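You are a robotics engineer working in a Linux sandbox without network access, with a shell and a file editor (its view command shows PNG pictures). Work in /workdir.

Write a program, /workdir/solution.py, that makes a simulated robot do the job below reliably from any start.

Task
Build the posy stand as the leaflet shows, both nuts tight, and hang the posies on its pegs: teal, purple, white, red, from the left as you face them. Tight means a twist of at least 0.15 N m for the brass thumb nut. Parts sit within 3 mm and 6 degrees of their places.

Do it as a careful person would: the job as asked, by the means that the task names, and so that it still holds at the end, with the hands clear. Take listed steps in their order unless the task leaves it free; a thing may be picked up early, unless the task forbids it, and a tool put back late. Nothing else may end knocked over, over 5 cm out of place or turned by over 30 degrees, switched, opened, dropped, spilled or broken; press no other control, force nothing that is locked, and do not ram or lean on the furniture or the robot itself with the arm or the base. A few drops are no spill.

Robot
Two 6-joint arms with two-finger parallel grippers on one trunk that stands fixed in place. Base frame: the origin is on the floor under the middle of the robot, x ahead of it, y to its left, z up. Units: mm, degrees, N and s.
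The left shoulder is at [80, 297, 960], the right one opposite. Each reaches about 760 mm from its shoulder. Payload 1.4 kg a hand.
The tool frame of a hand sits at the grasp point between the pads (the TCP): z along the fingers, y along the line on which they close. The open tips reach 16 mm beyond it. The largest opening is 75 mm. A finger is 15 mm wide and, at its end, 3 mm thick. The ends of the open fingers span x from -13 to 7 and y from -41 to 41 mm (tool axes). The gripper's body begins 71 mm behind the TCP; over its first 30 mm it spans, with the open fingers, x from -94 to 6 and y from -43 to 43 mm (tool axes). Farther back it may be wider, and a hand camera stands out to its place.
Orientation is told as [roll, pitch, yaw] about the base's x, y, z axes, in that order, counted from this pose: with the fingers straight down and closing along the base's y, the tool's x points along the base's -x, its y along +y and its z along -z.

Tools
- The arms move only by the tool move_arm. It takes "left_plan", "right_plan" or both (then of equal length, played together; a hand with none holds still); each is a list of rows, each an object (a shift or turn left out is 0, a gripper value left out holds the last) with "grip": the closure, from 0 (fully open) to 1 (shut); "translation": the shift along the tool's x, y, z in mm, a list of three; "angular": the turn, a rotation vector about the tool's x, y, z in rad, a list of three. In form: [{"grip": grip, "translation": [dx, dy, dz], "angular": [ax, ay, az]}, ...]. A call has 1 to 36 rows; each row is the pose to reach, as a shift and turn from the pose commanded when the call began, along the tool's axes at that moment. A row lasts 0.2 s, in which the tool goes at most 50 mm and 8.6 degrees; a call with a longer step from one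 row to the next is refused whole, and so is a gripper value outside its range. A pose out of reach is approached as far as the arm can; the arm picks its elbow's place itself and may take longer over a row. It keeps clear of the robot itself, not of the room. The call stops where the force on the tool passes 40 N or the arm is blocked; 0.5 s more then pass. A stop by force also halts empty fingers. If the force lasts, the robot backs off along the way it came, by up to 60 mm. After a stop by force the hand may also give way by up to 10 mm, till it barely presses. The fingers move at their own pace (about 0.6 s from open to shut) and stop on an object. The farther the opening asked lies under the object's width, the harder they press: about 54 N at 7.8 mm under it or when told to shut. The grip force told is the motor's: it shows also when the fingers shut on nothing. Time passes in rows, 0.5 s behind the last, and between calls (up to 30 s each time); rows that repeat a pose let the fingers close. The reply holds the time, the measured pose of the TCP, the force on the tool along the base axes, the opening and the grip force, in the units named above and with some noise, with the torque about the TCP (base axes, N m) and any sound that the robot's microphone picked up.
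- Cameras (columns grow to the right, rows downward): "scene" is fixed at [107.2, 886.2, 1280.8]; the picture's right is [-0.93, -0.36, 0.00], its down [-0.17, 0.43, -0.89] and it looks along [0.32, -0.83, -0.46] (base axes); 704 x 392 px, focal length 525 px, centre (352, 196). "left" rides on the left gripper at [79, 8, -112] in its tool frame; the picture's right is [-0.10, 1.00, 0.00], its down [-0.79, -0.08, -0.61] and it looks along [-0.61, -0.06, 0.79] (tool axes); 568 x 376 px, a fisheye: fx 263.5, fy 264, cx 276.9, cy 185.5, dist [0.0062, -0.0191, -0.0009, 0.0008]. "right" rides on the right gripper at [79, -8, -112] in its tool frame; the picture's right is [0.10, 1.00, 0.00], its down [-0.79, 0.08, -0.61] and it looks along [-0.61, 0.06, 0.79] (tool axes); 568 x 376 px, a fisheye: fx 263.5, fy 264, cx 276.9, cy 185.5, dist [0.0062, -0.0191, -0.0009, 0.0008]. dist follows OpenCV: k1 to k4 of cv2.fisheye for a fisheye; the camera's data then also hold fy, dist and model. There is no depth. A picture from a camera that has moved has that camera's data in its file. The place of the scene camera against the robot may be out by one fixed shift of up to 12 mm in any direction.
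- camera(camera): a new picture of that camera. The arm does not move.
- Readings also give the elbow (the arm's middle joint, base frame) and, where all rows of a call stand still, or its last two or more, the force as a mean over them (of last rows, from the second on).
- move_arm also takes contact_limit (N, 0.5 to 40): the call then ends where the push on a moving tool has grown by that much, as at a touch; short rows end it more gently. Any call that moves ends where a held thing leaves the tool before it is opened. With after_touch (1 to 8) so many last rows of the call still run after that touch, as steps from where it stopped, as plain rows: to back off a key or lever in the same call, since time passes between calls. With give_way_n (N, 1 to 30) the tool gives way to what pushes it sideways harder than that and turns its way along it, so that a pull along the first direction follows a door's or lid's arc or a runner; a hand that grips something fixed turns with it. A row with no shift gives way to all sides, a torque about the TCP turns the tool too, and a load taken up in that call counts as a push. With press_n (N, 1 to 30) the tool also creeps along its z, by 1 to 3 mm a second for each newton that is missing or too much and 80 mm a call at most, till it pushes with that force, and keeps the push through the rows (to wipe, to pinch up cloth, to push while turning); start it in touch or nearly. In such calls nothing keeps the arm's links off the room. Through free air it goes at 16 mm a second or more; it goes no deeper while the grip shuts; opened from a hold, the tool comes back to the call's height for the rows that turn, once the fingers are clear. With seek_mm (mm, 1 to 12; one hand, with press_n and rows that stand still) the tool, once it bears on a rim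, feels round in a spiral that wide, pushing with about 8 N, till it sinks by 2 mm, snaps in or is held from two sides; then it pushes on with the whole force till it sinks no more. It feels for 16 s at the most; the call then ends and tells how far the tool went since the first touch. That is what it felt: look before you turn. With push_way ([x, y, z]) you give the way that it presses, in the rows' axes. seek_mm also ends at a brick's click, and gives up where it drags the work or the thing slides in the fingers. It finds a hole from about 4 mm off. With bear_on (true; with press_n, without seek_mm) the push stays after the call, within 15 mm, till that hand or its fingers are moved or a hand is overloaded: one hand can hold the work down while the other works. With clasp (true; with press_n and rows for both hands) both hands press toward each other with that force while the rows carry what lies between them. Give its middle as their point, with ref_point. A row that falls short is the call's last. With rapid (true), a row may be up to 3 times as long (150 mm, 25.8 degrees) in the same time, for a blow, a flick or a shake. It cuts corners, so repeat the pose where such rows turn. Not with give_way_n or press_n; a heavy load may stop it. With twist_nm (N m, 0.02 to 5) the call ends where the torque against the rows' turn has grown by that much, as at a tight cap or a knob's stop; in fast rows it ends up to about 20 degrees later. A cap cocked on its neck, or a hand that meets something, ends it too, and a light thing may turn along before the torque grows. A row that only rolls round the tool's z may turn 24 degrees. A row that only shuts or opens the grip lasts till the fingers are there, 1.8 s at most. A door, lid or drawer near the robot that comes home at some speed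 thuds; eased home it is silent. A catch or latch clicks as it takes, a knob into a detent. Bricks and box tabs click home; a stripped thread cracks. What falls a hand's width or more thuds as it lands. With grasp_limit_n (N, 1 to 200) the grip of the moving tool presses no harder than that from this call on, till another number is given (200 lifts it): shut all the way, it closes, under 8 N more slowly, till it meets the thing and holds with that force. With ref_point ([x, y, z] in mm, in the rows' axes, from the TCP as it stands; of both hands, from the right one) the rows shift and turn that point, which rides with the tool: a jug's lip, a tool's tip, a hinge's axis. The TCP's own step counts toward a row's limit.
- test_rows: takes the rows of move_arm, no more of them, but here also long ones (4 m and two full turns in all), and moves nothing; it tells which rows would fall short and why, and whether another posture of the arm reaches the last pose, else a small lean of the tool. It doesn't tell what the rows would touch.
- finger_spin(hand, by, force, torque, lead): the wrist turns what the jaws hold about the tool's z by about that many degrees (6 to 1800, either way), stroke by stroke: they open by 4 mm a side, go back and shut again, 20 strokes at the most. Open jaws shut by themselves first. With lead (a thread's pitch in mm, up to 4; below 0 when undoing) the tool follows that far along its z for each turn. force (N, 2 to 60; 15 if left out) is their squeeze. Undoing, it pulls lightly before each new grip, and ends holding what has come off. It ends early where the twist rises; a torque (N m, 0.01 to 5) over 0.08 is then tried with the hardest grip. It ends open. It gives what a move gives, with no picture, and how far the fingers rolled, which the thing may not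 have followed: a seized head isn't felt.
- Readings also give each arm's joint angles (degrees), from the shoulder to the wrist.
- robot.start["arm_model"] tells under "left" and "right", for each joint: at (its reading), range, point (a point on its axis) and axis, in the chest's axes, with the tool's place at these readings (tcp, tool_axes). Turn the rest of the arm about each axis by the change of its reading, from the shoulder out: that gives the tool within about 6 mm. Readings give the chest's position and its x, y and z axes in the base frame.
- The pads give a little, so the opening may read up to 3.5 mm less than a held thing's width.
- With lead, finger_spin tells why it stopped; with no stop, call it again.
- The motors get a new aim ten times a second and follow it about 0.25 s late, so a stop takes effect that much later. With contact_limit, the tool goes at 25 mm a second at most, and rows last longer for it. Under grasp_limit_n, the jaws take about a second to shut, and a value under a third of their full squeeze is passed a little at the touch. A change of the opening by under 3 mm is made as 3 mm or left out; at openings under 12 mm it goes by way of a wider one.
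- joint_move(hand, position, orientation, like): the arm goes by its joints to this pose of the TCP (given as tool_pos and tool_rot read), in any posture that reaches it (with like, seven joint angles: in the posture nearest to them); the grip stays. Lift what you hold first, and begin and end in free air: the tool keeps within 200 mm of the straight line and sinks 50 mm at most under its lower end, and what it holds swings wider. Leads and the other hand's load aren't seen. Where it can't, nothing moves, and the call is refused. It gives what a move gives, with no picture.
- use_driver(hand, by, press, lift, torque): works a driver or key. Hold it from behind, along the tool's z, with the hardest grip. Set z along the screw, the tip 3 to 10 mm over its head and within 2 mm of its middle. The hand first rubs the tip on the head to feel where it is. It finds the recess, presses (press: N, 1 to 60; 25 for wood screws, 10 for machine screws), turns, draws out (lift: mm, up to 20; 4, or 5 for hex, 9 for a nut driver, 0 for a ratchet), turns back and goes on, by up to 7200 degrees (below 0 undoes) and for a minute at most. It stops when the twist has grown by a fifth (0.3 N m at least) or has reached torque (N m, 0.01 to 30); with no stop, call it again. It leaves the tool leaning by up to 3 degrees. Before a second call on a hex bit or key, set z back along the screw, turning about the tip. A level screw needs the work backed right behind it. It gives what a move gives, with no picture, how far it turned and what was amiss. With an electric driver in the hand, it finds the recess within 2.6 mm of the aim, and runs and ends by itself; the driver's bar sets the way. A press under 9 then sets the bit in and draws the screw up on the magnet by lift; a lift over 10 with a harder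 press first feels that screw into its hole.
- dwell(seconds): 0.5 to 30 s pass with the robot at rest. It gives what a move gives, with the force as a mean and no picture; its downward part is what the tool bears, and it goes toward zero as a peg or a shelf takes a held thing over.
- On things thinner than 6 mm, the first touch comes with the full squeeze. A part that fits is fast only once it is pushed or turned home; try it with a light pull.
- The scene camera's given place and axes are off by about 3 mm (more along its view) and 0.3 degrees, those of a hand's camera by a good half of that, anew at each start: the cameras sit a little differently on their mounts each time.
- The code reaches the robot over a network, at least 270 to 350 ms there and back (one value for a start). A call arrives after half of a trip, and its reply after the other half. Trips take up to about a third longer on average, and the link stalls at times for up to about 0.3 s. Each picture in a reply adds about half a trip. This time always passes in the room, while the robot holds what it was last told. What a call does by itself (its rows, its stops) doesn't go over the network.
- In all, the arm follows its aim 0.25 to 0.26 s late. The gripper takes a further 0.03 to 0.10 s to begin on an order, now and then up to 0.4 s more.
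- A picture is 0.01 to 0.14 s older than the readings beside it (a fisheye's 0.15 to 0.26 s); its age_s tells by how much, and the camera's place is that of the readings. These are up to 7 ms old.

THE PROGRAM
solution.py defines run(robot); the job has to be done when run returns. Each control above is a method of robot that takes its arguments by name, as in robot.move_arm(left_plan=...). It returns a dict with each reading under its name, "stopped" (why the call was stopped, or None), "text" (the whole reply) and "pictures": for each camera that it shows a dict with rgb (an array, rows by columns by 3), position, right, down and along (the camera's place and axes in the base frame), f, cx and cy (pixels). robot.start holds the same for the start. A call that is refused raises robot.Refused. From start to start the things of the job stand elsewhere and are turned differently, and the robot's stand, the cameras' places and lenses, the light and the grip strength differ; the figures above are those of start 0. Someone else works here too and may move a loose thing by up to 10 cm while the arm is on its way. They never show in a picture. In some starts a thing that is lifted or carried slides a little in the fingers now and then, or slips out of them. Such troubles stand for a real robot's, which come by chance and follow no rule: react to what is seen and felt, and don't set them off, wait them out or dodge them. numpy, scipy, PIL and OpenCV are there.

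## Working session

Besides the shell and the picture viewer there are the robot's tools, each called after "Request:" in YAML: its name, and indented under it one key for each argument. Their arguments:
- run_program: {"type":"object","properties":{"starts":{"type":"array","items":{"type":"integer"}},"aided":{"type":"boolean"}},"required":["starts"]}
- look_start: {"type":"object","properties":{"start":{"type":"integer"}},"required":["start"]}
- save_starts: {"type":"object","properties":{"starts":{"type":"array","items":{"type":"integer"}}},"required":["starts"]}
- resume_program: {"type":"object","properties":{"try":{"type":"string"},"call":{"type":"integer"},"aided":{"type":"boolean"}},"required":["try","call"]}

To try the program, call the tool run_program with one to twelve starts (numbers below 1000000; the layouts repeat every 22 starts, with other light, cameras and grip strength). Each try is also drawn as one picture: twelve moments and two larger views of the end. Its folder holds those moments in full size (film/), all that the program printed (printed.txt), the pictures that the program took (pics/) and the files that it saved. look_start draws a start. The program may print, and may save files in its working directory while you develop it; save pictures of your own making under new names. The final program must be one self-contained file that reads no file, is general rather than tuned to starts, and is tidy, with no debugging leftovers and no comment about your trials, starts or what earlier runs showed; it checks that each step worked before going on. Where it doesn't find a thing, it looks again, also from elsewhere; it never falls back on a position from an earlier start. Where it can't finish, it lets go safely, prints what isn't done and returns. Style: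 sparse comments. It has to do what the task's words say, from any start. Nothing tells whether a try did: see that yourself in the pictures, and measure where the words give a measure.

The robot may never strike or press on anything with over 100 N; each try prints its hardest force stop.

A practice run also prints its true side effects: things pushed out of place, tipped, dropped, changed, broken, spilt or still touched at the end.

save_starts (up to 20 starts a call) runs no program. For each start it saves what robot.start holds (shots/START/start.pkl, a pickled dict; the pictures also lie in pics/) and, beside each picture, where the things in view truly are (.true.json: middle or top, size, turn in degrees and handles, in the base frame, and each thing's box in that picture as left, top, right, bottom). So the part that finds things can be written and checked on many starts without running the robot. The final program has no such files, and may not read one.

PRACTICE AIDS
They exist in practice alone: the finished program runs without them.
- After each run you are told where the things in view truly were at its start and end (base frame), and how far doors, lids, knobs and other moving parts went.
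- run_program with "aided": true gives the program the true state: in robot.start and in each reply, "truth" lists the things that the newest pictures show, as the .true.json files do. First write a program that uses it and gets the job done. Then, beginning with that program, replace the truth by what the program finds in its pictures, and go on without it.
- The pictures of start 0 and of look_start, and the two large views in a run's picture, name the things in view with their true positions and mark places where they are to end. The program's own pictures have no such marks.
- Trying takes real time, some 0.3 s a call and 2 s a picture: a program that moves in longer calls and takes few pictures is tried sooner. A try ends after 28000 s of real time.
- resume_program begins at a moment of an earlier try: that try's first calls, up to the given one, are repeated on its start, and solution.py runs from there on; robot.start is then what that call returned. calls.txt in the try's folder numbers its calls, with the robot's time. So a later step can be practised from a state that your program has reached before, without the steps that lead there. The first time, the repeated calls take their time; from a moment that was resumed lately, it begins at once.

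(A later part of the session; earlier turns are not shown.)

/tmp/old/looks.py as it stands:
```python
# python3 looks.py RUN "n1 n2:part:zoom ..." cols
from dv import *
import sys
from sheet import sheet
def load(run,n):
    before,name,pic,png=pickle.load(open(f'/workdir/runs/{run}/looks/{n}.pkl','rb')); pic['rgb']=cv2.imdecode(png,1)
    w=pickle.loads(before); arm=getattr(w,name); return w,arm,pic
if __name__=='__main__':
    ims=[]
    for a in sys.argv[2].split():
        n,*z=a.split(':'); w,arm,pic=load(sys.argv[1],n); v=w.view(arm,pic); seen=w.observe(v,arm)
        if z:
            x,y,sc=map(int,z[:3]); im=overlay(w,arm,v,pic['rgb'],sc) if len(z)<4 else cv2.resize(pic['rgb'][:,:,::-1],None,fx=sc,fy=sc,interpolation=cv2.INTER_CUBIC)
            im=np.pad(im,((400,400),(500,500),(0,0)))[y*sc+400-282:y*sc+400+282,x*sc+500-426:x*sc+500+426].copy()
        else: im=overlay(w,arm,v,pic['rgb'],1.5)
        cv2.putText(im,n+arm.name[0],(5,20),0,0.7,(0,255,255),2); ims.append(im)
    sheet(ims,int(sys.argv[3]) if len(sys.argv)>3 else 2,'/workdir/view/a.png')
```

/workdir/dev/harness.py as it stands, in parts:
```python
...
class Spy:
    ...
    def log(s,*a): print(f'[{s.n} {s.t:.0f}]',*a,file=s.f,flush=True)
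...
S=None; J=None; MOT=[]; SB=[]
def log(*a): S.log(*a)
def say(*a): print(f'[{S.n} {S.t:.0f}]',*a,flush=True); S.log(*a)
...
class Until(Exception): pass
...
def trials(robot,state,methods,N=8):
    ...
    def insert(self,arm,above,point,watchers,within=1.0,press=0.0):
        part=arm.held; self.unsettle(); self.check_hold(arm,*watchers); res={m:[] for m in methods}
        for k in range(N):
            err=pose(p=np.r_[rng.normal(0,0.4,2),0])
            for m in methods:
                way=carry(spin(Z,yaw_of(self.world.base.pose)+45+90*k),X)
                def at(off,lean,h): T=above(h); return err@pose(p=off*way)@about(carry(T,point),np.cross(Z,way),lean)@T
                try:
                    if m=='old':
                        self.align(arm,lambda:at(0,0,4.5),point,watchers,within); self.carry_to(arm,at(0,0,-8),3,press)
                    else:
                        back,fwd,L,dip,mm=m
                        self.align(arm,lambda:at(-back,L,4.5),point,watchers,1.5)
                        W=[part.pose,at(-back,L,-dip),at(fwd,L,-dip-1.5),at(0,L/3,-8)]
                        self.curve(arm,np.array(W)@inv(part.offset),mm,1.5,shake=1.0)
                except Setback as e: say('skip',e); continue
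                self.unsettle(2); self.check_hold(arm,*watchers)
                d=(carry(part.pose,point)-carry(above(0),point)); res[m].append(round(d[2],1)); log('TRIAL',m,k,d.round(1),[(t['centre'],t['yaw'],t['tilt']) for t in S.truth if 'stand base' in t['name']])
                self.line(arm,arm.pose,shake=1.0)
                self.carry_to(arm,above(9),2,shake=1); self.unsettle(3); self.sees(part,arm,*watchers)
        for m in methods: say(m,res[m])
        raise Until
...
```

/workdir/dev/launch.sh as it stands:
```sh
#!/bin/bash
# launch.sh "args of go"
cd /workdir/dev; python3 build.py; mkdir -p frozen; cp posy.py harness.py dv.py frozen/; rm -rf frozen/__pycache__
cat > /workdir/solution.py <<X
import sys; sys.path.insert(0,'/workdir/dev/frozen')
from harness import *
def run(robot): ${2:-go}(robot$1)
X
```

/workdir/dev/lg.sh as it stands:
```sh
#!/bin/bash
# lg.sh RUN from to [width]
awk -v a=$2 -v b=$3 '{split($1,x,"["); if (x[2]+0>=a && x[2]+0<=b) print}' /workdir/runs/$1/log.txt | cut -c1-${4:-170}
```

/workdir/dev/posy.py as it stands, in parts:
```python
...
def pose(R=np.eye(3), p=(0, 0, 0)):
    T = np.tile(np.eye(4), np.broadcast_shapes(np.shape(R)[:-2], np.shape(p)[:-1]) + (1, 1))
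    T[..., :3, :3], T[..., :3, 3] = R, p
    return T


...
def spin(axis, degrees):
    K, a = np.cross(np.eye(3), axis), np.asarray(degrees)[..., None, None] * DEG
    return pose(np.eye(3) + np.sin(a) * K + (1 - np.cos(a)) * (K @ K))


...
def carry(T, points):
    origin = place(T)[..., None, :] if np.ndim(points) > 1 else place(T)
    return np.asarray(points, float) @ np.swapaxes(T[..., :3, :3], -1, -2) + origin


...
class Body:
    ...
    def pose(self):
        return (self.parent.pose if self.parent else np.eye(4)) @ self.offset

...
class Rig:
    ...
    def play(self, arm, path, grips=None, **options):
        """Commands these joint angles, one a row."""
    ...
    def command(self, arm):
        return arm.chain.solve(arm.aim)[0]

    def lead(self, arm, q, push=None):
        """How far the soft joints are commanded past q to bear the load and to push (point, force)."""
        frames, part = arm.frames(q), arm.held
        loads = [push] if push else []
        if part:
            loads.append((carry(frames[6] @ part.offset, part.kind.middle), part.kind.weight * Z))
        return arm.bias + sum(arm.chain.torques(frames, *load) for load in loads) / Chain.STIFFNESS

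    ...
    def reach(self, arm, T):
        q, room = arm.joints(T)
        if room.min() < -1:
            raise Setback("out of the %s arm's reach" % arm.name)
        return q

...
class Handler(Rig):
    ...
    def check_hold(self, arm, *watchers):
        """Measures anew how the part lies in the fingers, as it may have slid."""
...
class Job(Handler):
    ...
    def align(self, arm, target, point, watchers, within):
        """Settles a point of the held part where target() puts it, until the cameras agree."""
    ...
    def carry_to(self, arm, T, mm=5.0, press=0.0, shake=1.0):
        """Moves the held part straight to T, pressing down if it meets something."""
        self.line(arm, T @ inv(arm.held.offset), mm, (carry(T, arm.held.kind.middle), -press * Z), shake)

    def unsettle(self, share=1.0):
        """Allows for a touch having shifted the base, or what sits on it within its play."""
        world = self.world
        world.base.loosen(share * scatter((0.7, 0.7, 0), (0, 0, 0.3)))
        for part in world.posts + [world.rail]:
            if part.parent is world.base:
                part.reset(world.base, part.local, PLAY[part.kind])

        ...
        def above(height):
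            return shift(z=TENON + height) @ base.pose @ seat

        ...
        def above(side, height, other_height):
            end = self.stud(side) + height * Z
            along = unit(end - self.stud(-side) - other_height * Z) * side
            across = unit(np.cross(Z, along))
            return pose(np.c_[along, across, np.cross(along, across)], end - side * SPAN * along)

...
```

```bash
cd /workdir/dev; export OMP_NUM_THREADS=1 OPENBLAS_NUM_THREADS=1; grep TRIAL ../runs/043_start243/log.txt | cut -c1-120; python3 ins.py 043_start243 75 135 | grep "r " | cut -c1-150; ./lg.sh 043_start243 80 108 140 | grep play
```

```text
[74 224] TRIAL old 0 [ 0.8 -0.5 -0.5] [([490.0, -48.0, 753.0], -78.0, 0)]
[89 257] TRIAL (4, 5, 6, 2, 2) 0 [ 4.9 -5.6  1.5] [([490.0, -48.0, 753.0], -78.0, 0)]
[101 287] TRIAL (3, 4, 8, 2, 2) 0 [ 1.  -0.4 -0.1] [([490.0, -48.0, 753.0], -78.0, 0)]
[112 309] TRIAL old 1 [ 2.  -1.2  1.2] [([490.0, -48.0, 753.0], -78.0, 0)]
[122 330] TRIAL (4, 5, 6, 2, 2) 1 [ 1.2 -0.9  0.4] [([490.0, -48.0, 753.0], -78.0, 0)]
[133 356] TRIAL (3, 4, 8, 2, 2) 1 [ 0.2 -0.2 -3.7] [([490.0, -48.0, 753.0], -78.0, 0)]
[148 385] TRIAL old 2 [ 1.4 -0.9  1.4] [([490.0, -48.0, 753.0], -78.0, 0)]
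[158 408] TRIAL (4, 5, 6, 2, 2) 2 [ 0.9 -0.8 -0.3] [([490.0, -48.0, 753.0], -78.0, 0)]
[171 436] TRIAL (3, 4, 8, 2, 2) 2 [ 0.5 -0.2 -6.7] [([490.0, -48.0, 753.0], -78.0, 0)]
[188 468] TRIAL old 3 [ 2.5 -3.2  1.6] [([490.0, -48.0, 753.0], -78.0, 0)]
[198 490] TRIAL (4, 5, 6, 2, 2) 3 [ 1.  -0.7 -0.3] [([490.0, -48.0, 753.0], -78.0, 0)]
[209 515] TRIAL (3, 4, 8, 2, 2) 3 [ 2.8 -1.3  1.4] [([490.0, -48.0, 753.0], -78.0, 0)]
[220 537] TRIAL old 4 [ 0.  -0.  -6.7] [([490.0, -48.0, 753.0], -78.0, 0)]
[230 562] TRIAL (4, 5, 6, 2, 2) 4 [-0.   0.1 -7.8] [([490.0, -47.0, 753.0], -78.0, 0)]
[240 587] TRIAL (3, 4, 8, 2, 2) 4 [ 0.9 -0.5  0.1] [([490.0, -47.0, 753.0], -78.0, 0)]
[251 609] TRIAL old 5 [ 0.9 -0.7 -0.3] [([490.0, -47.0, 753.0], -78.0, 0)]
[261 632] TRIAL (4, 5, 6, 2, 2) 5 [ 0.3  0.  -6.3] [([490.0, -47.0, 753.0], -78.0, 0)]
[272 658] TRIAL (3, 4, 8, 2, 2) 5 [ 0.4 -0.7  0.7] [([490.0, -47.0, 753.0], -78.0, 0)]
78r base+0.86 post+0.92 | tip [-0.4 -0.4  8.5] sd [0.3 0.3 0.3] lean [0.1 0.1] turn 0.0 || [490, -48, 753]-78/0 [518, -180, 887]-168/0
82r base+0.84 post+0.92 | tip [-0.6 -2.8  5.1] sd [0.3 0.3 0.3] lean [4.2 3.9] turn -0.1 || [490, -48, 753]-78/0 [525, -187, 884]-169/6
86r base+0.84 post+0.92 | tip [-3.9 -2.8  1.9] sd [0.2 0.3 0.3] lean [4.4 4.4] turn 0.4 || [490, -48, 753]-78/0 [526, -184, 880]-168/6
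89r base+0.86 post+0.96 | tip [6.5 3.7 1.5] sd [0.3 0.3 0.3] lean [0.3 0.7] turn -0.3 || [490, -48, 753]-78/0 [525, -186, 881]-169/1
93r base+0.86 post+0.92 | tip [ 0.3 -0.9  7.6] sd [0.3 0.3 0.3] lean [-0.1  0.1] turn -0.0 || [490, -48, 753]-78/0 [518, -180, 887]-169/0
97r base+0.85 post+0.95 | tip [-1.8 -2.2  4.9] sd [0.2 0.3 0.3] lean [5.5 5.5] turn 0.5 || [490, -48, 753]-78/0 [529, -187, 883]-168/8
101r base+0.83 post+0.96 | tip [ 0.6  0.9 -0.1] sd [0.3 0.3 0.4] lean [1.8 2.3] turn 0.0 || [490, -48, 753]-78/0 [525, -183, 879]-168/3
105r base+0.85 post+0.95 | tip [ 1.2 -1.1  5.1] sd [0.3 0.3 0.3] lean [0.3 0.1] turn -0.1 || [490, -48, 753]-78/0 [518, -182, 884]-169/0
109r base+0.83 post+0.91 | tip [ 0.1 -0.3  3. ] sd [0.2 0.3 0.3] lean [-0.  -0.2] turn -0.1 || [490, -48, 753]-78/0 [518, -180, 882]-169/0
112r base+0.84 post+0.93 | tip [1.6 1.7 1.2] sd [0.3 0.3 0.3] lean [-0.4  0.1] turn -0.1 || [490, -48, 753]-78/0 [521, -180, 880]-169/0
116r base+0.85 post+0.89 | tip [ 0.8 -0.2  9.4] sd [0.3 0.4 0.3] lean [ 0.2 -0.1] turn 0.2 || [490, -48, 753]-78/0 [518, -181, 888]-168/0
119r base+0.83 post+0.86 | tip [ 2.4 -3.6  3. ] sd [0.2 0.3 0.3] lean [-4.1  4.3] turn -0.1 || [490, -48, 753]-78/0 [522, -174, 882]-169/6
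122r base+0.84 post+0.94 | tip [1.1 1.  0.4] sd [0.3 0.3 0.4] lean [-2.2  1.5] turn 0.0 || [490, -48, 753]-78/0 [522, -176, 879]-169/3
126r base+0.85 post+0.92 | tip [-1.3 -0.8  5.9] sd [0.3 0.3 0.3] lean [0.4 0.1] turn 0.1 || [490, -48, 753]-78/0 [518, -180, 885]-169/0
130r base+0.83 post+0.96 | tip [ 2.6 -1.1  3.4] sd [0.2 0.3 0.3] lean [-5.6  5.6] turn 0.1 || [490, -48, 753]-78/0 [526, -170, 881]-169/8
133r base+0.83 post+0.94 | tip [ 0.3  0.2 -3.7] sd [0.4 0.3 0.4] lean [-2.2  2. ] turn -0.1 || [490, -48, 753]-78/0 [522, -175, 875]-169/3
[80 241]   play left 10 [ 529.4 -178.6  863.8   -9.4  -64.6  -70.1] lag [ 0.04 -0.57  0.34 -0.96 -0.12 -0.27] F [0.3, 0.2, -0.9] T -0.02 w 2
[83 245]   play left 10 [ 527.2 -175.9  860.4  -10.3  -64.2  -69.2] lag [-0.   -0.12 -0.67 -0.46 -0.08 -0.19] F [-0.8, 1.0, -0.3] T -0.01 w 
[84 248]   play left 10 [ 529.2 -175.9  860.6  -10.4  -64.2  -68.8] lag [-0.08 -0.41 -0.5  -0.65 -0.22 -0.03] F [0.4, -0.1, -1.0] T 0.01 w 2
[87 257]   play left 33 [ 530.5 -178.7  859.6   -1.8  -68.7  -77.2] lag [-0.05 -0.34  0.86 -0.58  0.12 -0.11] F [0.6, -0.8, 0.0] T -0.01 w 2
[90 262]   play left 11 [ 530.7 -178.9  861.1   -1.7  -68.8  -77.1] lag [-0.06 -0.12 -0.59 -0.53 -0.18  0.04] F [-0.6, 0.4, -0.9] T 0.05 w 2
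[91 267]   play left 18 [ 524.  -173.7  866.4   -0.2  -69.1  -78.2] lag [-0.   -0.39 -0.64 -0.16 -0.16  0.23] F [0.2, -0.1, -1.4] T 0.02 w 2
[94 273]   play left 19 [ 533.5 -178.5  866.4  -12.5  -62.8  -67.1] lag [-0.12 -0.28  0.28 -1.37 -0.01 -0.18] F [-1.5, 1.3, -0.5] T -0.02 w 
[95 276]   play left 10 [ 532.4 -179.   863.2  -12.2  -62.9  -67.1] lag [-0.    0.05 -0.79 -0.39 -0.3   0.07] F [-0.2, 0.4, -0.1] T -0.02 w 
[99 287]   play left 39 [ 528.6 -177.2  858.4   -5.8  -67.6  -73.4] lag [-0.13  0.2   0.06 -1.08  0.4   0.55] F [-0.6, 2.1, 0.3] T -0.01 w 2
[102 292]   play left 10 [ 531.5 -176.3  860.1   -5.9  -67.9  -73. ] lag [-0.24 -0.31 -0.08 -0.83  0.02  0.13] F [0.6, 1.1, 0.8] T 0.01 w 21
[103 296]   play left 17 [ 525.1 -174.7  863.9    0.4  -69.4  -79. ] lag [-0.03 -0.78 -0.04 -0.83 -0.16 -0.16] F [1.6, -0.9, -0.6] T 0.01 w 
[106 300]   play left 10 [ 527.1 -174.7  863.8    1.4  -70.   -79.8] lag [-0.04 -0.46 -0.1  -0.41 -0.22 -0.01] F [0.3, -0.1, -1.4] T 0.04 w 
[107 303]   play left 10 [ 524.8 -173.5  861.2    0.7  -69.7  -79.2] lag [-0.03 -0.33 -0.66 -0.26 -0.14 -0.11] F [-0.4, -0.5, -1.0] T -0.02 
```

```bash
cd /workdir/dev; python3 - <<'E'
s=open('harness.py').read()
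a=s.index("                    if m=='old':"); b=s.index("                except Setback as e: say('skip'")
s=s[:a]+'''                    press,rad,turns,depth=m
                    self.align(arm,lambda:at(0,0,4.5),point,watchers,1.3); x0=(carry(part.pose,point)-carry(above(0),point))
                    if not rad: self.carry_to(arm,at(0,0,-depth),3,press)
                    else:
                        T=at(0,0,-depth)@inv(part.offset); push=(carry(above(0),point),-press*Z)
                        n=6*turns; s_=np.arange(n+1)/n; off=carry(spin(Z,60*np.arange(n+1)),X)*(rad*np.minimum(1-s_,6*s_))[:,None]
                        q=self.reach(arm,pose(p=off)@T); q=q+self.lead(arm,q[-1],push)
                        c=self.command(arm)
                        self.play(arm,np.vstack([np.linspace(c,q[0],6)[1:],q[1:],q[-1:]]))
'''+s[b:]
s=s.replace("res[m].append(round(d[2],1)); log('TRIAL',m,k,d.round(1),","res[m].append(float(round(d[2],1))); log('TRIAL',m,k,x0.round(1),d.round(1),F,")
s=s.replace("                self.unsettle(2); self.check_hold(arm,*watchers)\n                d=","                F=S.last.get(arm.name+'_contact_force'); self.unsettle(2); self.check_hold(arm,*watchers)\n                d=")
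open('harness.py','w').write(s)
E
./launch.sh ",'042_start243/state_38',[(3,0,0,6),(6,0,0,4),(3,4,4,4),(3,7,4,4)],6" trials
```

```text
(no output)
```

Request:
resume_program:
  try: "042_start243"
  call: 38
  aided: true

```text
start 243: the program ran to its end; ended at 889 s after 318 calls; force stops 0; side effects: ps post is still touched; picture: runs/044_start243/film.png
truly, at the start (base frame, mm): stand base middle [490.0, -48.0, 753.0], turned -78.0 degrees; square post middle [444.0, 153.0, 751.0], turned -86.0 degrees; square post middle [541.0, 263.0, 751.0], turned -70.0 degrees; peg rail middle [315.0, -35.0, 751.0], turned -88.0 degrees; teal posy middle [469.0, -340.0, 751.0], turned -86.0 degrees; purple posy middle [292.0, -374.0, 751.0], turned -100.0 degrees; white posy middle [288.0, -268.0, 751.0], turned -86.0 degrees; red posy middle [508.0, -263.0, 751.0], turned -83.0 degrees; brass thumb nut middle [252.0, -126.0, 747.0], turned -176.0 degrees; brass thumb nut middle [184.0, -80.0, 747.0], turned -174.0 degrees
truly, at the end (base frame, mm): stand base middle [472.0, -18.0, 753.0], turned -83.0 degrees; square post middle [488.0, -152.0, 888.0], turned -174.0 degrees; square post middle [541.0, 263.0, 751.0], turned -70.0 degrees; peg rail middle [315.0, -35.0, 751.0], turned -88.0 degrees; teal posy middle [469.0, -340.0, 751.0], turned -86.0 degrees; purple posy middle [292.0, -374.0, 751.0], turned -100.0 degrees; white posy middle [288.0, -268.0, 751.0], turned -86.0 degrees; red posy middle [508.0, -263.0, 751.0], turned -83.0 degrees; brass thumb nut middle [252.0, -126.0, 747.0], turned -176.0 degrees; brass thumb nut middle [184.0, -80.0, 747.0], turned -174.0 degrees; posy stand leaflet middle [787.0, 32.0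, 873.0], turned -92.0 degrees
[356 887] (3, 0, 0, 6) [-13.4, -13.0, -12.2, -12.5, -13.3, -14.4]
[356 887] (6, 0, 0, 4) [-17.7, -19.3, 1.6, -17.1, -18.7, -11.1]
[356 887] (3, 4, 4, 4) [-0.4, -8.9, 1.3, -13.5, 0.9, -12.8]
[356 887] (3, 7, 4, 4) [-18.6, -14.6, -18.0, -17.4, -18.1, -18.5]
[356 887] END cpu 49
```

```bash
cd /workdir/dev; grep TRIAL $(ls -d ../runs/* | tail -1)/log.txt | cut -c1-140
```

```text
[76 230] TRIAL (3, 0, 0, 6) 0 [0.5 0.1 5.2] [ -0.    0.3 -13.4] [1.7, -1.8, 0.0] [([490.0, -48.0, 753.0], -78.0, 0)]
[91 265] TRIAL (6, 0, 0, 4) 0 [0.2 0.9 2.3] [ -0.1   0.3 -17.7] [0.5, -2.6, 1.2] [([490.0, -47.0, 753.0], -78.0, 0)]
[101 290] TRIAL (3, 4, 4, 4) 0 [-0.  -0.7  5.3] [-1.1  0.6 -0.4] [0.0, 0.0, 2.7] [([489.0, -47.0, 753.0], -78.0, 0)]
[116 322] TRIAL (3, 7, 4, 4) 0 [-0.2 -0.2  4.4] [ -0.1   0.5 -18.6] [1.6, -0.6, -1.2] [([487.0, -44.0, 753.0], -79.0, 0)]
[133 358] TRIAL (3, 0, 0, 6) 1 [ 0.6 -0.8  5. ] [  0.    0.1 -13. ] [3.8, -5.0, 0.4] [([487.0, -43.0, 753.0], -79.0, 0)]
[144 385] TRIAL (6, 0, 0, 4) 1 [0.2 0.7 4.3] [  0.2   0.1 -19.3] [3.2, -2.3, 2.8] [([486.0, -41.0, 753.0], -79.0, 0)]
[154 411] TRIAL (3, 4, 4, 4) 1 [1.1 0.2 5.3] [-0.  -0.  -8.9] [1.5, -1.8, 0.2] [([486.0, -41.0, 753.0], -79.0, 0)]
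[164 433] TRIAL (3, 7, 4, 4) 1 [ 0.  -0.5  4.4] [  0.   -0.2 -14.6] [3.9, -2.9, 0.2] [([485.0, -39.0, 753.0], -79.0, 0)]
[182 472] TRIAL (3, 0, 0, 6) 2 [0.6 0.2 4.3] [  0.2   0.  -12.2] [1.3, -2.1, 0.2] [([484.0, -39.0, 753.0], -79.0, 0)]
[198 509] TRIAL (6, 0, 0, 4) 2 [-0.1  0.3  6.1] [-0.9  1.3  1.6] [2.2, -0.2, 5.5] [([483.0, -38.0, 753.0], -80.0, 0)]
[209 534] TRIAL (3, 4, 4, 4) 2 [1.5 0.1 6.4] [0.1 1.8 1.3] [-2.0, 1.2, 3.1] [([483.0, -38.0, 753.0], -80.0, 0)]
[219 555] TRIAL (3, 7, 4, 4) 2 [-1.5  0.5  4.8] [ -0.1   0.5 -18. ] [0.5, -0.6, -0.7] [([482.0, -35.0, 753.0], -80.0, 0)]
[234 589] TRIAL (3, 0, 0, 6) 3 [-0.2  1.3  1.1] [  0.1   0.1 -12.5] [0.2, -0.2, -0.1] [([481.0, -34.0, 753.0], -80.0, 0)]
[246 619] TRIAL (6, 0, 0, 4) 3 [-0.6  1.   2. ] [  0.1   0.4 -17.1] [-0.4, -1.1, 3.1] [([481.0, -34.0, 753.0], -80.0, 0)]
[257 647] TRIAL (3, 4, 4, 4) 3 [1.9 0.5 7. ] [  0.1   0.2 -13.5] [0.6, -0.8, -0.6] [([480.0, -32.0, 753.0], -81.0, 0)]
[268 673] TRIAL (3, 7, 4, 4) 3 [-0.5  0.6  2.8] [ -0.1   0.4 -17.4] [0.2, -1.6, -0.4] [([478.0, -29.0, 753.0], -81.0, 0)]
[278 698] TRIAL (3, 0, 0, 6) 4 [-1.7 -1.2  4.6] [ -0.   -0.1 -13.3] [-0.3, -1.8, -0.1] [([478.0, -28.0, 753.0], -81.0, 0)]
[290 728] TRIAL (6, 0, 0, 4) 4 [-1.1  0.8  0.5] [  0.1   0.2 -18.7] [2.5, -3.2, -0.3] [([477.0, -27.0, 753.0], -81.0, 0)]
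[300 752] TRIAL (3, 4, 4, 4) 4 [-0.4 -1.2  5.8] [-2.  -0.7  0.9] [-0.4, 1.3, 3.9] [([477.0, -26.0, 753.0], -82.0, 0)]
[310 774] TRIAL (3, 7, 4, 4) 4 [-0.1 -0.8  5.3] [ -0.1   0.4 -18.1] [-0.3, -0.6, 0.0] [([475.0, -23.0, 753.0], -82.0, 0)]
[321 801] TRIAL (3, 0, 0, 6) 5 [0.  0.6 4.8] [ -0.1   0.4 -14.4] [2.6, -3.9, -0.9] [([474.0, -23.0, 753.0], -82.0, 0)]
[332 828] TRIAL (6, 0, 0, 4) 5 [0.2 0.4 5.5] [ -0.2   0.2 -11.1] [1.4, -3.2, 1.2] [([474.0, -22.0, 753.0], -83.0, 0)]
[342 852] TRIAL (3, 4, 4, 4) 5 [-0.2  0.1  4.3] [ -0.2   0.2 -12.8] [2.4, -3.0, -0.1] [([473.0, -20.0, 753.0], -83.0, 0)]
[352 876] TRIAL (3, 7, 4, 4) 5 [-1.5  0.5  3. ] [ -0.2   0.9 -18.5] [0.2, -0.6, -1.4] [([472.0, -18.0, 753.0], -83.0, 0)]
```

```bash
cd /workdir/dev; ls; wc -l src/*; cat launch.sh; cat build.py
```

```text
__pycache__
a.log
b.log
bA.py
bAc.py
bB.py
bBc.py
bBd.py
bBe.py
ba0.py
ba1.py
ba2.py
bench.py
build.py
c1.py
c2.py
cal_006_start1.pkl
cal_006_start19.pkl
cal_006_start4.pkl
cal_006_start9.pkl
cam.py
dv.py
e1.py
e2.py
edit.py
fake.py
fit0.py
fit1.py
frozen
geo.py
h1.py
h2.py
harness.py
ins.py
kin.py
kin2.py
kin3.py
kin4.py
launch.sh
lay.py
lg.sh
lk.py
looks.py
m1.py
m2.py
m3.py
m4.py
m5.py
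m6.py
m7.py
m8.py
posy.py
q1.py
q2.py
q3.py
q4.py
r1.py
r2.py
rb.py
s1.py
sheet.py
src
src_029
src_035
src_036
t1.py
t10.py
t11.py
t12.py
t13.py
t2.py
t3.py
t4.py
t5.py
t6.py
t7.py
t8.py
t9.py
tb.py
top.py
tr.py
      0 src/__pycache__
    183 src/a_geometry.py
    172 src/b_shapes.py
    212 src/c_vision.py
    199 src/d_filter.py
    224 src/e_search.py
    249 src/f_motion.py
    371 src/g_handling.py
    498 src/h_job.py
   2108 total
#!/bin/bash
# launch.sh "args of go"
cd /workdir/dev; python3 build.py; mkdir -p frozen; cp posy.py harness.py dv.py frozen/; rm -rf frozen/__pycache__
cat > /workdir/solution.py <<X
import sys; sys.path.insert(0,'/workdir/dev/frozen')
from harness import *
def run(robot): ${2:-go}(robot$1)
X
import glob,sys
def source(): return ''.join(open(f).read() for f in sorted(glob.glob('/workdir/dev/src/[a-z]_*.py')))
def load():
    import types
    open('/workdir/dev/posy.py','w').write(source())
if __name__=='__main__':
    load()
    if len(sys.argv)>1: open('/workdir/solution.py','w').write(source())wc: src/__pycache__: Is a directory
```

```bash
cd /workdir/dev; cat src/h_job.py
```

```text
# The job

SIDE_HOLD = holds(POST, [88], [0], [21])[0]
SKEWS = np.array([0, -8, 8, -16, 16, -24, 24])
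TWIST, FREE_RUN = 0.33, 1900
PLAY = {POST: scatter(0.3, 0.45), RAIL: scatter((1.5, 1.5, 0.3), (1, 0.1, 0.4)), NUT: scatter((0.3, 0.3, 0.8), 1),
        POSY: twists(shift(RING)) * scatter((1, 1, 4), (12, 4, 2))}


def socket(side, quarter=0):
    return shift(side * SPAN, 0, BASE_TOP - TENON) @ spin(Z, 90 * np.asarray(quarter)) @ spin(Y, -90)


def hook(peg, out=0.0, rise=0.0, skew=0.0):
    """Where a posy hangs in the rail's frame, drawn out along its peg and lifted."""
    ring = peg * X + (PEG_ROOT + PEG_TIP) / 2 + out * unit(PEG_TIP - PEG_ROOT) + (rise - RING_RADIUS + RING_WIRE + 2) * Z
    return pose(p=ring) @ spin(Z, 90 + skew) @ spin(Y, -90) @ shift(-RING)


def awkwardness(T):
    """How far a place of the stand is from those where both arms work well; up to 1 will do."""
    x, y = T[..., 0, 3], T[..., 1, 3]
    return np.max([np.abs(x - 425) / 35, np.abs(y - 75) / 85, np.abs(wrap(yaw_of(T) + 90 - 0.1 * y)) / 10], 0)


class Job(Handler):

    def __init__(self, robot):
        super().__init__(robot)
        self.planted, self.started, self.turned, self.tight, self.complete = {}, {}, {}, set(), False

    def watch(self, arm, target, tools, elevation=35, skip=(), distance=(150, 230)):
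        """Brings the other hand's camera to see the target from the side while this arm is at these poses."""
        other, tools = self.world.other(arm), np.array(tools)
        own = unit((carry(tools[-1], place(arm.camera.offset)) - target) * (1, 1, 0))

        def prefer(v):
            return -1.2 * np.abs(unit(v * (1, 1, 0)) @ own) ** 2 - np.abs(np.arcsin(v[:, 2]) / DEG - elevation) / 50

        for farther in (1, 1.4, 1.9):
            T = self.viewpoint(other, target, prefer, farther * np.array(distance), self.reach(arm, tools), skip)
            if T is not None:
                with suppress(Setback):
                    self.grip(other, 0)
                    self.travel(other, T)
                    return (other,)
        return ()

    def align(self, arm, target, point, watchers, within):
        """Settles a point of the held part where target() puts it, until the cameras agree."""
        part = arm.held
        for _ in range(3):
            self.settle(arm, target() @ inv(part.offset), within, carry(part.offset, point), 2)
            seen = self.sees(part, arm, *watchers) or self.check_hold(arm, *watchers)
            if seen and norm((carry(target(), point) - carry(part.pose, point))[:2]) < 1.3 * within:
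                return

    def carry_to(self, arm, T, mm=5.0, press=0.0, shake=1.0):
        """Moves the held part straight to T, pressing down if it meets something."""
        self.line(arm, T @ inv(arm.held.offset), mm, (carry(T, arm.held.kind.middle), -press * Z), shake)

    def unsettle(self, share=1.0):
        """Allows for a touch having shifted the base, or what sits on it within its play."""
        world = self.world
        world.base.loosen(share * scatter((0.7, 0.7, 0), (0, 0, 0.3)))
        for part in world.posts + [world.rail]:
            if part.parent is world.base:
                part.reset(world.base, part.local, PLAY[part.kind])

    def insert(self, arm, above, point, watchers, within=1.0, press=0.0):
        """Lowers the held part until it enters; above(h) is its pose with that point h over the entry."""
        part = arm.held
        self.unsettle()
        self.check_hold(arm, *watchers)
        for attempt in range(12):
            aside = pose(p=carry(spin(Z, 137.5 * attempt), 0.65 * np.sqrt(max(attempt - 1, 0)) * X))
            self.align(arm, lambda: aside @ above(4.5), point, watchers, within)
            self.carry_to(arm, aside @ above(-8), 3, press)
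            self.check_hold(arm, *watchers)
            if (carry(part.pose, point) - carry(above(0), point))[2] < -4:
                return
            self.carry_to(arm, aside @ above(7), shake=0)
            self.unsettle()
            self.sees(part, arm, *watchers)
        raise Setback("the %s won't go into its place" % part.name)

    def press_home(self, arm, seat, watchers):
        """The last few millimetres may be left to the part's weight."""
        part = arm.held
        for press, allowed in ((1, 1.5), (2, 2), (3, 8)):
            self.carry_to(arm, seat(), 4, press)
            self.check_hold(arm, *watchers)
            if (carry(part.pose, part.kind.cloud) - carry(seat(), part.kind.cloud))[:, 2].mean() < allowed:
                return self.line(arm, arm.pose, shake=1.0)
        raise Setback("the %s sticks on its way home" % part.name)

    def mount(self, arm, parent, local, opening):
        """Lets go of the held part at its place on the stand."""
        part = arm.held
        self.let_go(arm, opening)
        part.reset(parent, local, PLAY[part.kind])

    def expect(self, arm, *parts):
        """Makes sure that fitted parts are in their places, looking from elsewhere if need be."""
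        unseen = set(parts)
        if arm:
            unseen -= {p for p, seen in self.look(arm)[1].items() if seen}
        for part in parts:
            for attempt in range(5):
                if part in unseen:
                    self.unsettle(3 * attempt)
                    seen = self.inspect(carry(part.pose, part.kind.middle), lambda v: self.rng.random(len(v)) - v[:, 0],
                                        (170, 300), [part, self.world.rail])
                    unseen -= {p for p in seen if seen[p]}
            if part in unseen:
                part.lose()
                raise Setback("the %s isn't in its place" % part.name)

    def post_costs(self, arm, G, side, post):
        """What it takes to set a post into a socket with this hold, for each of its four turns."""
        tools = raised(self.world.base.pose @ socket(side, range(4)) @ G, (0, 25, 55))
        return [cost + (cost < np.inf and self.tightness(arm, T, 40, self.obstacles(arm, [post]), 5))
                for cost, T in zip(strain(arm, tools), tools)]

    def post_options(self, post, side):
        return [(min(self.post_costs(arm, G, side, post)) + G[0, 3] / 200 - G[0, 2], arm, G)
                for arm in self.world.arms for G in holds(POST, (62, 76, 90), [0], (11, 16, 21, 26))]

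    def plant_post(self, post, side):
        base = self.world.base
        arm = self.fetch(post, self.post_options(post, side))
        seat = socket(side, np.argmin(self.post_costs(arm, inv(post.offset), side, post)))

        def above(height):
            return shift(z=TENON + height) @ base.pose @ seat

        tools = np.array([above(35), above(-TENON), above(5)]) @ inv(post.offset)
        self.make_way(arm, tools)
        self.travel(arm, tools[0])
        with self.close_work(arm):
            watchers = self.watch(arm, carry(base.pose, (side * SPAN, 0, 45)), tools, skip=[post, base])
            self.insert(arm, above, (0, 0, 0), watchers)
            self.press_home(arm, lambda: above(-TENON), watchers)
        self.mount(arm, base, seat, 45)
        self.planted[side] = post
        self.line(arm, arm.pose @ shift(z=-50))
        self.expect(arm, post)

    def slides(self):
        """Ways for the base to a good place, within the ground and past as few parts as can be."""
        base, rng, count = self.world.base, self.rng, 1500
        y = rng.uniform(10, 140, count)
        goals = np.c_[rng.uniform(405, 445, count), y]
        turn = wrap(0.1 * y - 90 + rng.uniform(-5, 5, count) - yaw_of(base.pose))
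        turn -= 360 * np.sign(turn) * (np.abs(turn) > 130) * rng.integers(2, size=count)
        bulge = rng.normal(0, 1, (count, 1, 2)) * (15 + np.abs(turn) / 4)[:, None, None]
        s = np.linspace(0, 1, 31)[:, None]
        xy = place(base.pose)[:2] * (1 - s) + goals[:, None] * s + bulge * np.sin(np.pi * s)
        turns = spin(Z, yaw_of(base.pose) + turn[:, None] * s.T)
        extent = carry(turns, corners(BASE.solids[0]))[..., :2].max(-2)
        xy = np.minimum(np.maximum(xy, self.ground[0] + extent), self.ground[1] - extent - 5)
        paths = shift(xy[..., 0], xy[..., 1], TABLE) @ turns
        costs = awkwardness(paths[:, -1]) + np.abs(turn) / 200 + norm(np.diff(xy, axis=1), axis=-1).sum(1) / 300
        for part in self.lying_parts():
            points = carry(part.pose, np.unique(part.kind.cloud * (1, 1, 0), axis=0))
            gaps = box_distance(carry(inv(paths[:, 2::2]), points)[..., :2], BASE.solids[0][:, :2])
            costs += 1.5 * (gaps.min((1, 2)) < 14)
        return paths[np.argsort(costs)]

    def lying_parts(self):
        return [p for p in self.world.parts if p.parent is None and p.kind is not BASE]

    def grabs(self, path):
        """Splits a way of the base into stretches (arm, side, seat, poses), each dragged in one hold."""
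        choices, stretches, at = [], [], 0
        for arm, side, quarter in product(self.world.arms, (-1, 1), range(4)):
            tools = (path @ socket(side, quarter) @ SIDE_HOLD)[:, None] @ shift(z=np.array([0, -55]))
            choices.append((arm, side, socket(side, quarter), tools, np.r_[arm.room(tools).min(1), 0]))
        while at < len(path) - 1:
            best, most = None, at + 0.5
            for arm, side, seat, tools, room in choices:
                end = at - 1
                while room[end + 1] > 5 and self.tightness(
                        arm, tools[end + 1], 50, self.walls_and([(path[end + 1], FRAME[side < 0])]), 12) < np.inf:
                    end += 1
                if end > at and end + min(room[at:end + 1].min(), 20) / 21 > most:
                    best, most = (arm, side, seat, path[at:end + 1]), end + min(room[at:end + 1].min(), 20) / 21
            if not best:
                return None
            stretches.append(best)
            at = int(most)
        return stretches

    def walls_and(self, things):
        return [(np.eye(4), wall) for wall in self.walls] + things

    def bring_base(self):
        """Clears a way and slides the base, by its posts, to where the arms can finish the stand."""
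        rail = self.world.rail
        self.free_up(rail)
        for path in self.slides()[:200:8]:
            stretches = self.grabs(path)
            self.goal, self.reserved = path[-1], [(T, BASE.solids[0] + [[-4], [4]]) for T in path[::2]]
            try:
                if stretches and self.plan(rail, self.options(rail, path[-1])):
                    break
            except Setback:
                continue
        else:
            raise Setback("no way to bring the base within reach")
        for part in self.lying_parts():
            if self.in_the_way(part, self.reserved) or self.gets_hemmed_in(part):
                self.make_ready(part, self.options(part, self.goal))
        for arm, side, seat, poses in stretches:
            self.drag(arm, self.planted[side], seat, poses)
        self.goal, self.reserved = None, []

    def gets_hemmed_in(self, part):
        """Whether a hand can get at this part with ease now, but not once the stand is in its place."""
        later = self.obstacles(None, [part, self.world.base] + self.world.posts) + self.coming(part)
        return not self.graspable(part, later, 1.6) and self.graspable(part, self.obstacles(None, [part]), 1.6)

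    def drag(self, arm, post, seat, path):
        base = self.world.base
        post.reset(base, seat, PLAY[POST])
        self.park(self.world.other(arm))
        self.grip(arm, 50)
        self.travel(arm, post.pose @ SIDE_HOLD @ shift(z=-55))
        self.look(arm)
        self.settle(arm, post.pose @ SIDE_HOLD @ shift(z=-35), 1.5, tries=2)
        self.settle(arm, post.pose @ SIDE_HOLD, 1.2, tries=2)
        self.grip(arm, 0)
        hold = inv(base.pose) @ arm.pose
        self.curve(arm, path @ hold, 7, 2, (place(path[-1] @ hold), -0.5 * Z))
        self.line(arm, lying(BASE, arm.pose @ inv(hold)) @ hold, 4, shake=1.0)
        self.grip(arm, 45)
        base.lay(arm.pose @ inv(hold), 4, 2)
        self.line(arm, arm.pose @ shift(z=-55))
        self.look(arm)

    def options(self, part, stand):
        """The holds (cost, arm, hold) in which a part can go onto the stand at this place."""
        if part.kind is RAIL:
            return self.rail_options(stand)
        if part.kind is POSY:
            return self.posy_options(stand, PEGS[COLOURS.index(part.name)])
        return [o for side in (-1, 1) for o in self.nut_options(carry(stand, (side * SPAN, 0, STUD_TOP)))]

    def rail_options(self, stand):
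        frame = self.walls_and([(stand, b) for b in FRAME[:2]])
        return [(strain(arm, tools) + self.tightness(arm, tools, 45, frame, 4) + abs(G[0, 3]) / 150 + G[2, 2], arm, G)
                for arm in self.world.arms for G in holds(RAIL, (0, -60, 60), (0, 180), range(-15, -45, -5), 5)
                for tools in [raised(stand @ RAIL_SEAT @ G, (0, 35, 60))] if strain(arm, tools) < np.inf]

    def stud(self, side):
        return carry(self.planted[side].pose, STUD_TIP * X)

    def fit_rail(self):
        base, rail = self.world.base, self.world.rail
        arm = self.fetch(rail, self.options(rail, base.pose))
        far = max((-1, 1), key=lambda side: norm(self.stud(side) - arm.chain.root))

        def above(side, height, other_height):
            end = self.stud(side) + height * Z
            along = unit(end - self.stud(-side) - other_height * Z) * side
            across = unit(np.cross(Z, along))
            return pose(np.c_[along, across, np.cross(along, across)], end - side * SPAN * along)

        tools = np.array([above(far, 25, 25), above(far, -35, -35), above(far, 0, 8)]) @ inv(rail.offset)
        self.make_way(arm, tools)
        self.travel(arm, tools[0])
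        with self.close_work(arm):
            watchers = self.watch(arm, self.stud(far), tools, 15, [rail, self.planted[far]])
            self.insert(arm, lambda h: above(far, h, max(h + 10, 6)), far * SPAN * X, watchers)
            watchers = self.watch(arm, self.stud(-far), tools, 35, [rail, self.planted[-far]]) or watchers
            self.insert(arm, lambda h: above(-far, h, min(h - 6, -9)), -far * SPAN * X, watchers)
            self.press_home(arm, lambda: base.pose @ RAIL_SEAT, watchers)
        self.mount(arm, base, RAIL_SEAT, 42)
        self.line(arm, shift(z=10) @ arm.pose @ shift(z=-40))
        self.expect(arm, rail)

    def sweep(self, arm, top, G):
        """The headings, in turning order, through which this hold can run a nut down from the stud's top."""
        yaws = np.arctan2(*(top - arm.chain.root)[1::-1]) / DEG + np.arange(100, -101, -4)
        good = arm.room(raised(pose(p=top) @ spin(Z, yaws) @ G, (-14, 10))).min(1) > 5
        middle = len(yaws) // 2
        return yaws[np.r_[np.cumprod(good[middle::-1])[:0:-1], np.cumprod(good[middle:])] > 0]

    def nut_options(self, top, headings=range(0, 360, 10)):
        options = []
        for arm, pitch in product(self.world.arms, range(-15, -41, -5)):
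            span = len(self.sweep(arm, top, holds(NUT, [0], [0], [pitch])[0]))
            options += [(3.5 - span / 10 - pitch / 30, arm, G) for G in holds(NUT, [0], headings, [pitch]) if span > 15]
        return options

    def start_nut(self, nut, side):
        """Slips a nut over a stud, down to where the thread begins."""
        post = self.planted[side]
        arm = self.fetch(nut, self.nut_options(self.stud(side)))
        heading = yaw_of(inv(nut.offset) @ spin(Y, 180))
        yaws = self.sweep(arm, self.stud(side), spin(Z, -heading) @ inv(nut.offset))
        if len(yaws) < 8:
            raise Setback("the nut lies askew in the fingers")

        def above(height):
            return pose(p=self.stud(side) + height * Z) @ spin(Z, np.median(yaws) - heading)

        tools = np.array([above(22), above(0)]) @ inv(nut.offset)
        self.make_way(arm, tools)
        self.travel(arm, tools[0])
        with self.close_work(arm):
            watchers = self.watch(arm, self.stud(side), tools, 10, [post, self.world.rail])
            self.insert(arm, above, (0, 0, 0), watchers, 0.8, 0.5)
            self.line(arm, arm.pose, shake=1.0)
        self.mount(arm, post, shift(STUD_TIP - 7) @ spin(Y, 90), 40)
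        self.started[side], self.turned[nut] = nut, 0
        self.line(arm, shift(z=25) @ arm.pose)
        self.expect(arm, nut)

    def tighten(self, nut, side):
        """Runs a nut down in long, light strokes and, near its seat, draws it up in small steps."""
        _, arm, G = min(self.nut_options(self.stud(side), [0]), key=lambda o: o[0], default=(0, None, 0))
        if not arm:
            raise DeadEnd("the nut is out of reach")
        yaws = self.sweep(arm, self.stud(side), G)

        def tools(yaw, lift=0):
            return shift(z=lift) @ pose(p=place(nut.pose)) @ spin(Z, yaw) @ G

        def height():
            return nut.offset[0, 3] - SHOULDER - RAIL_TOP

        def swing_back(lift, looking):
            """Looks from both ends of the stroke fix the nut's place."""
            if looking:
                self.unsettle(2)
                nut.reset(nut.parent, shift(nut.offset[0, 3]) @ spin(Y, 90), PLAY[NUT])
                self.look(arm)
            self.curve(arm, tools(yaws[::-1], lift), 24, 7.5, shake=1.0)
            if looking:
                self.look(arm)
            if norm(place(arm.pose - tools(yaws[0]))) > 1.8:
                self.settle(arm, tools(yaws[0]), 1.5, tries=2)

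        self.park(self.world.other(arm))
        self.grip(arm, 40)
        self.travel(arm, tools(yaws[-1], 25))
        with self.close_work(arm):
            swing_back(15, True)
            for stroke in range(int(3600 / np.ptp(yaws))):
                push = (place(nut.pose), -1.0 * Z * (height() > 4.5))
                if height() > 1 and self.turned[nut] < FREE_RUN:
                    self.turned[nut] += np.ptp(yaws)
                    self.pinch(arm, 20)
                    self.curve(arm, tools(yaws), 20, 7, push)
                elif self.draw_up(arm, tools(np.arange(yaws[0], yaws[-1], -1)), push):
                    break
                nut.local = shift(-np.clip(height(), 0, np.ptp(yaws) / 360)) @ nut.local
                self.grip(arm, 40)
                swing_back(0, stroke % 3 == 2)
            else:
                raise Setback("the nut doesn't get tight")
        self.grip(arm, 44)
        self.line(arm, shift(z=25) @ arm.pose)
        self.unsettle(6)
        nut.loosen(PLAY[NUT])
        self.expect(arm, nut)
        if height() > 1.5:
            raise Setback("the nut binds above its seat")
        self.tight.add(nut)

    def pinch(self, arm, force):
        self.grip(arm, 0, force)
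        if abs(arm.opening - NUT.width + 1) > 3.5:
            raise Setback("missed the nut on its stud")

    def draw_up(self, arm, tools, push):
        """Steps through poses a degree apart, with the hardest grip, until the twist is well over what is asked."""
        self.pinch(arm, 200)
        at = 8
        while at < len(tools):
            self.line(arm, tools[at], push=push)
            if arm.twist > TWIST:
                return True
            at += 3 if arm.twist > TWIST / 2 else 8
        return False

    def posy_costs(self, arm, G, stand, peg):
        """What it takes to hang a posy with this hold, for each of the SKEWS."""
        tools = stand @ RAIL_SEAT @ np.stack([hook(peg, out, 6, SKEWS) for out in (0, 30, 60)], 1) @ G
        frame = self.walls_and([(stand, b) for b in FRAME[:2] + [RAIL.solids[0] + place(RAIL_SEAT)]])
        return [cost + abs(skew) / 6 + (cost < np.inf and self.tightness(arm, T, 30, frame, 4))
                for cost, skew, T in zip(strain(arm, tools), SKEWS, tools)]

    def posy_options(self, stand, peg):
        return [(min(self.posy_costs(arm, G, stand, peg)), arm, G)
                for arm in self.world.arms for G in holds(POSY, [19], [0], range(-10, 26, 5))]

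    def hang(self, posy, peg):
        base, rail = self.world.base, self.world.rail
        arm = self.fetch(posy, self.posy_options(base.pose, peg))
        skew = SKEWS[np.argmin(self.posy_costs(arm, inv(posy.offset), base.pose, peg))]

        def before(out, rise=6):
            return rail.pose @ hook(peg, out, rise, skew)

        tools = np.array([before(0), before(55), before(30)]) @ inv(posy.offset)
        self.make_way(arm, tools)
        self.travel(arm, tools[1])
        with self.close_work(arm):
            watchers = self.watch(arm, carry(before(35), RING * X), tools, 25, [posy, rail], (170, 280))
            self.check_hold(arm, *watchers)
            self.align(arm, lambda: before(30), RING * X, watchers, 2.0)
            self.carry_to(arm, before(0), 5)
            self.settle(arm, before(0, 1) @ inv(posy.offset), 1.2, carry(posy.offset, RING * X), 2)
        self.mount(arm, rail, hook(peg), 30)
        self.line(arm, before(55, 1) @ inv(before(0, 1)) @ arm.pose)
        self.expect(arm, posy)

    def loose(self, parts):
        return [p for p in parts if not p.rides_on(self.world.base)]

    def review(self):
        """Looks over all that is fitted."""
        self.expect(None, *[p for p in self.world.parts if p.rides_on(self.world.base)])

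    def final_check(self):
        self.review()
        self.complete = True

    def next_step(self):
        """The first step of the leaflet that isn't done yet, with its arguments."""
        world, base = self.world, self.world.base
        self.planted, self.started = ({side: p for side, p in fitted.items() if not self.loose([p])}
                                      for fitted in (self.planted, self.started))
        self.tight &= set(self.started.values())
        for side in sorted((-1, 1), key=lambda s: carry(base.pose, s * SPAN * X)[1]):
            if side not in self.planted:
                return self.plant_post, min(self.loose(world.posts), key=lambda p: p.pose[0, 3]), side
        if self.loose([world.rail]):
            return (self.bring_base,) if awkwardness(base.pose) > 1.3 else (self.fit_rail,)
        for side in (1, -1):
            if side not in self.started:
                return self.start_nut, min(self.loose(world.nuts), key=lambda p: p.pose[1, 3]), side
            if self.started[side] not in self.tight:
                return self.tighten, self.started[side], side
        for posy, peg in zip(world.posies, PEGS):
            if self.loose([posy]):
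                return self.hang, posy, peg
        return (self.final_check,)

    def empty_hands(self):
        for arm in self.world.arms:
            if arm.held:
                self.lay_aside(arm)

    def work(self):
        """Takes step after step; after a setback it first empties the hands and takes stock."""
        while self.setbacks < 25:
            try:
                self.empty_hands()
                if self.ground is None:
                    self.survey()
                self.find(self.world.base)
                self.review()
                while not self.complete:
                    for part in self.world.parts:
                        self.find(part)
                    step, *arguments = self.next_step()
                    step(*arguments)
                return
            except (Setback, np.linalg.LinAlgError) as setback:
                print("Setback:", setback)
                self.goal, self.reserved, self.setbacks = None, [], self.setbacks + 1
        raise DeadEnd("too many setbacks")

    def withdraw(self):
        for action in [self.empty_hands] * 2 + [partial(self.park, arm) for arm in self.world.arms] * 2:
            with suppress(Setback):
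                action()

    def unfinished(self):
        world = self.world
        return (["the %s isn't on the stand" % p.name for p in self.loose(world.parts[1:])]
                + ["a nut isn't tight" for nut in world.nuts if nut not in self.tight])


def run(robot):
    job = Job(robot)
    try:
        job.work()
        print("The stand is built and the posies hang on it.")
    except DeadEnd as reason:
        print("Stopped: %s. Not done: %s." % (reason, "; ".join(job.unfinished()) or "the final check"))
    finally:
        job.withdraw()
```

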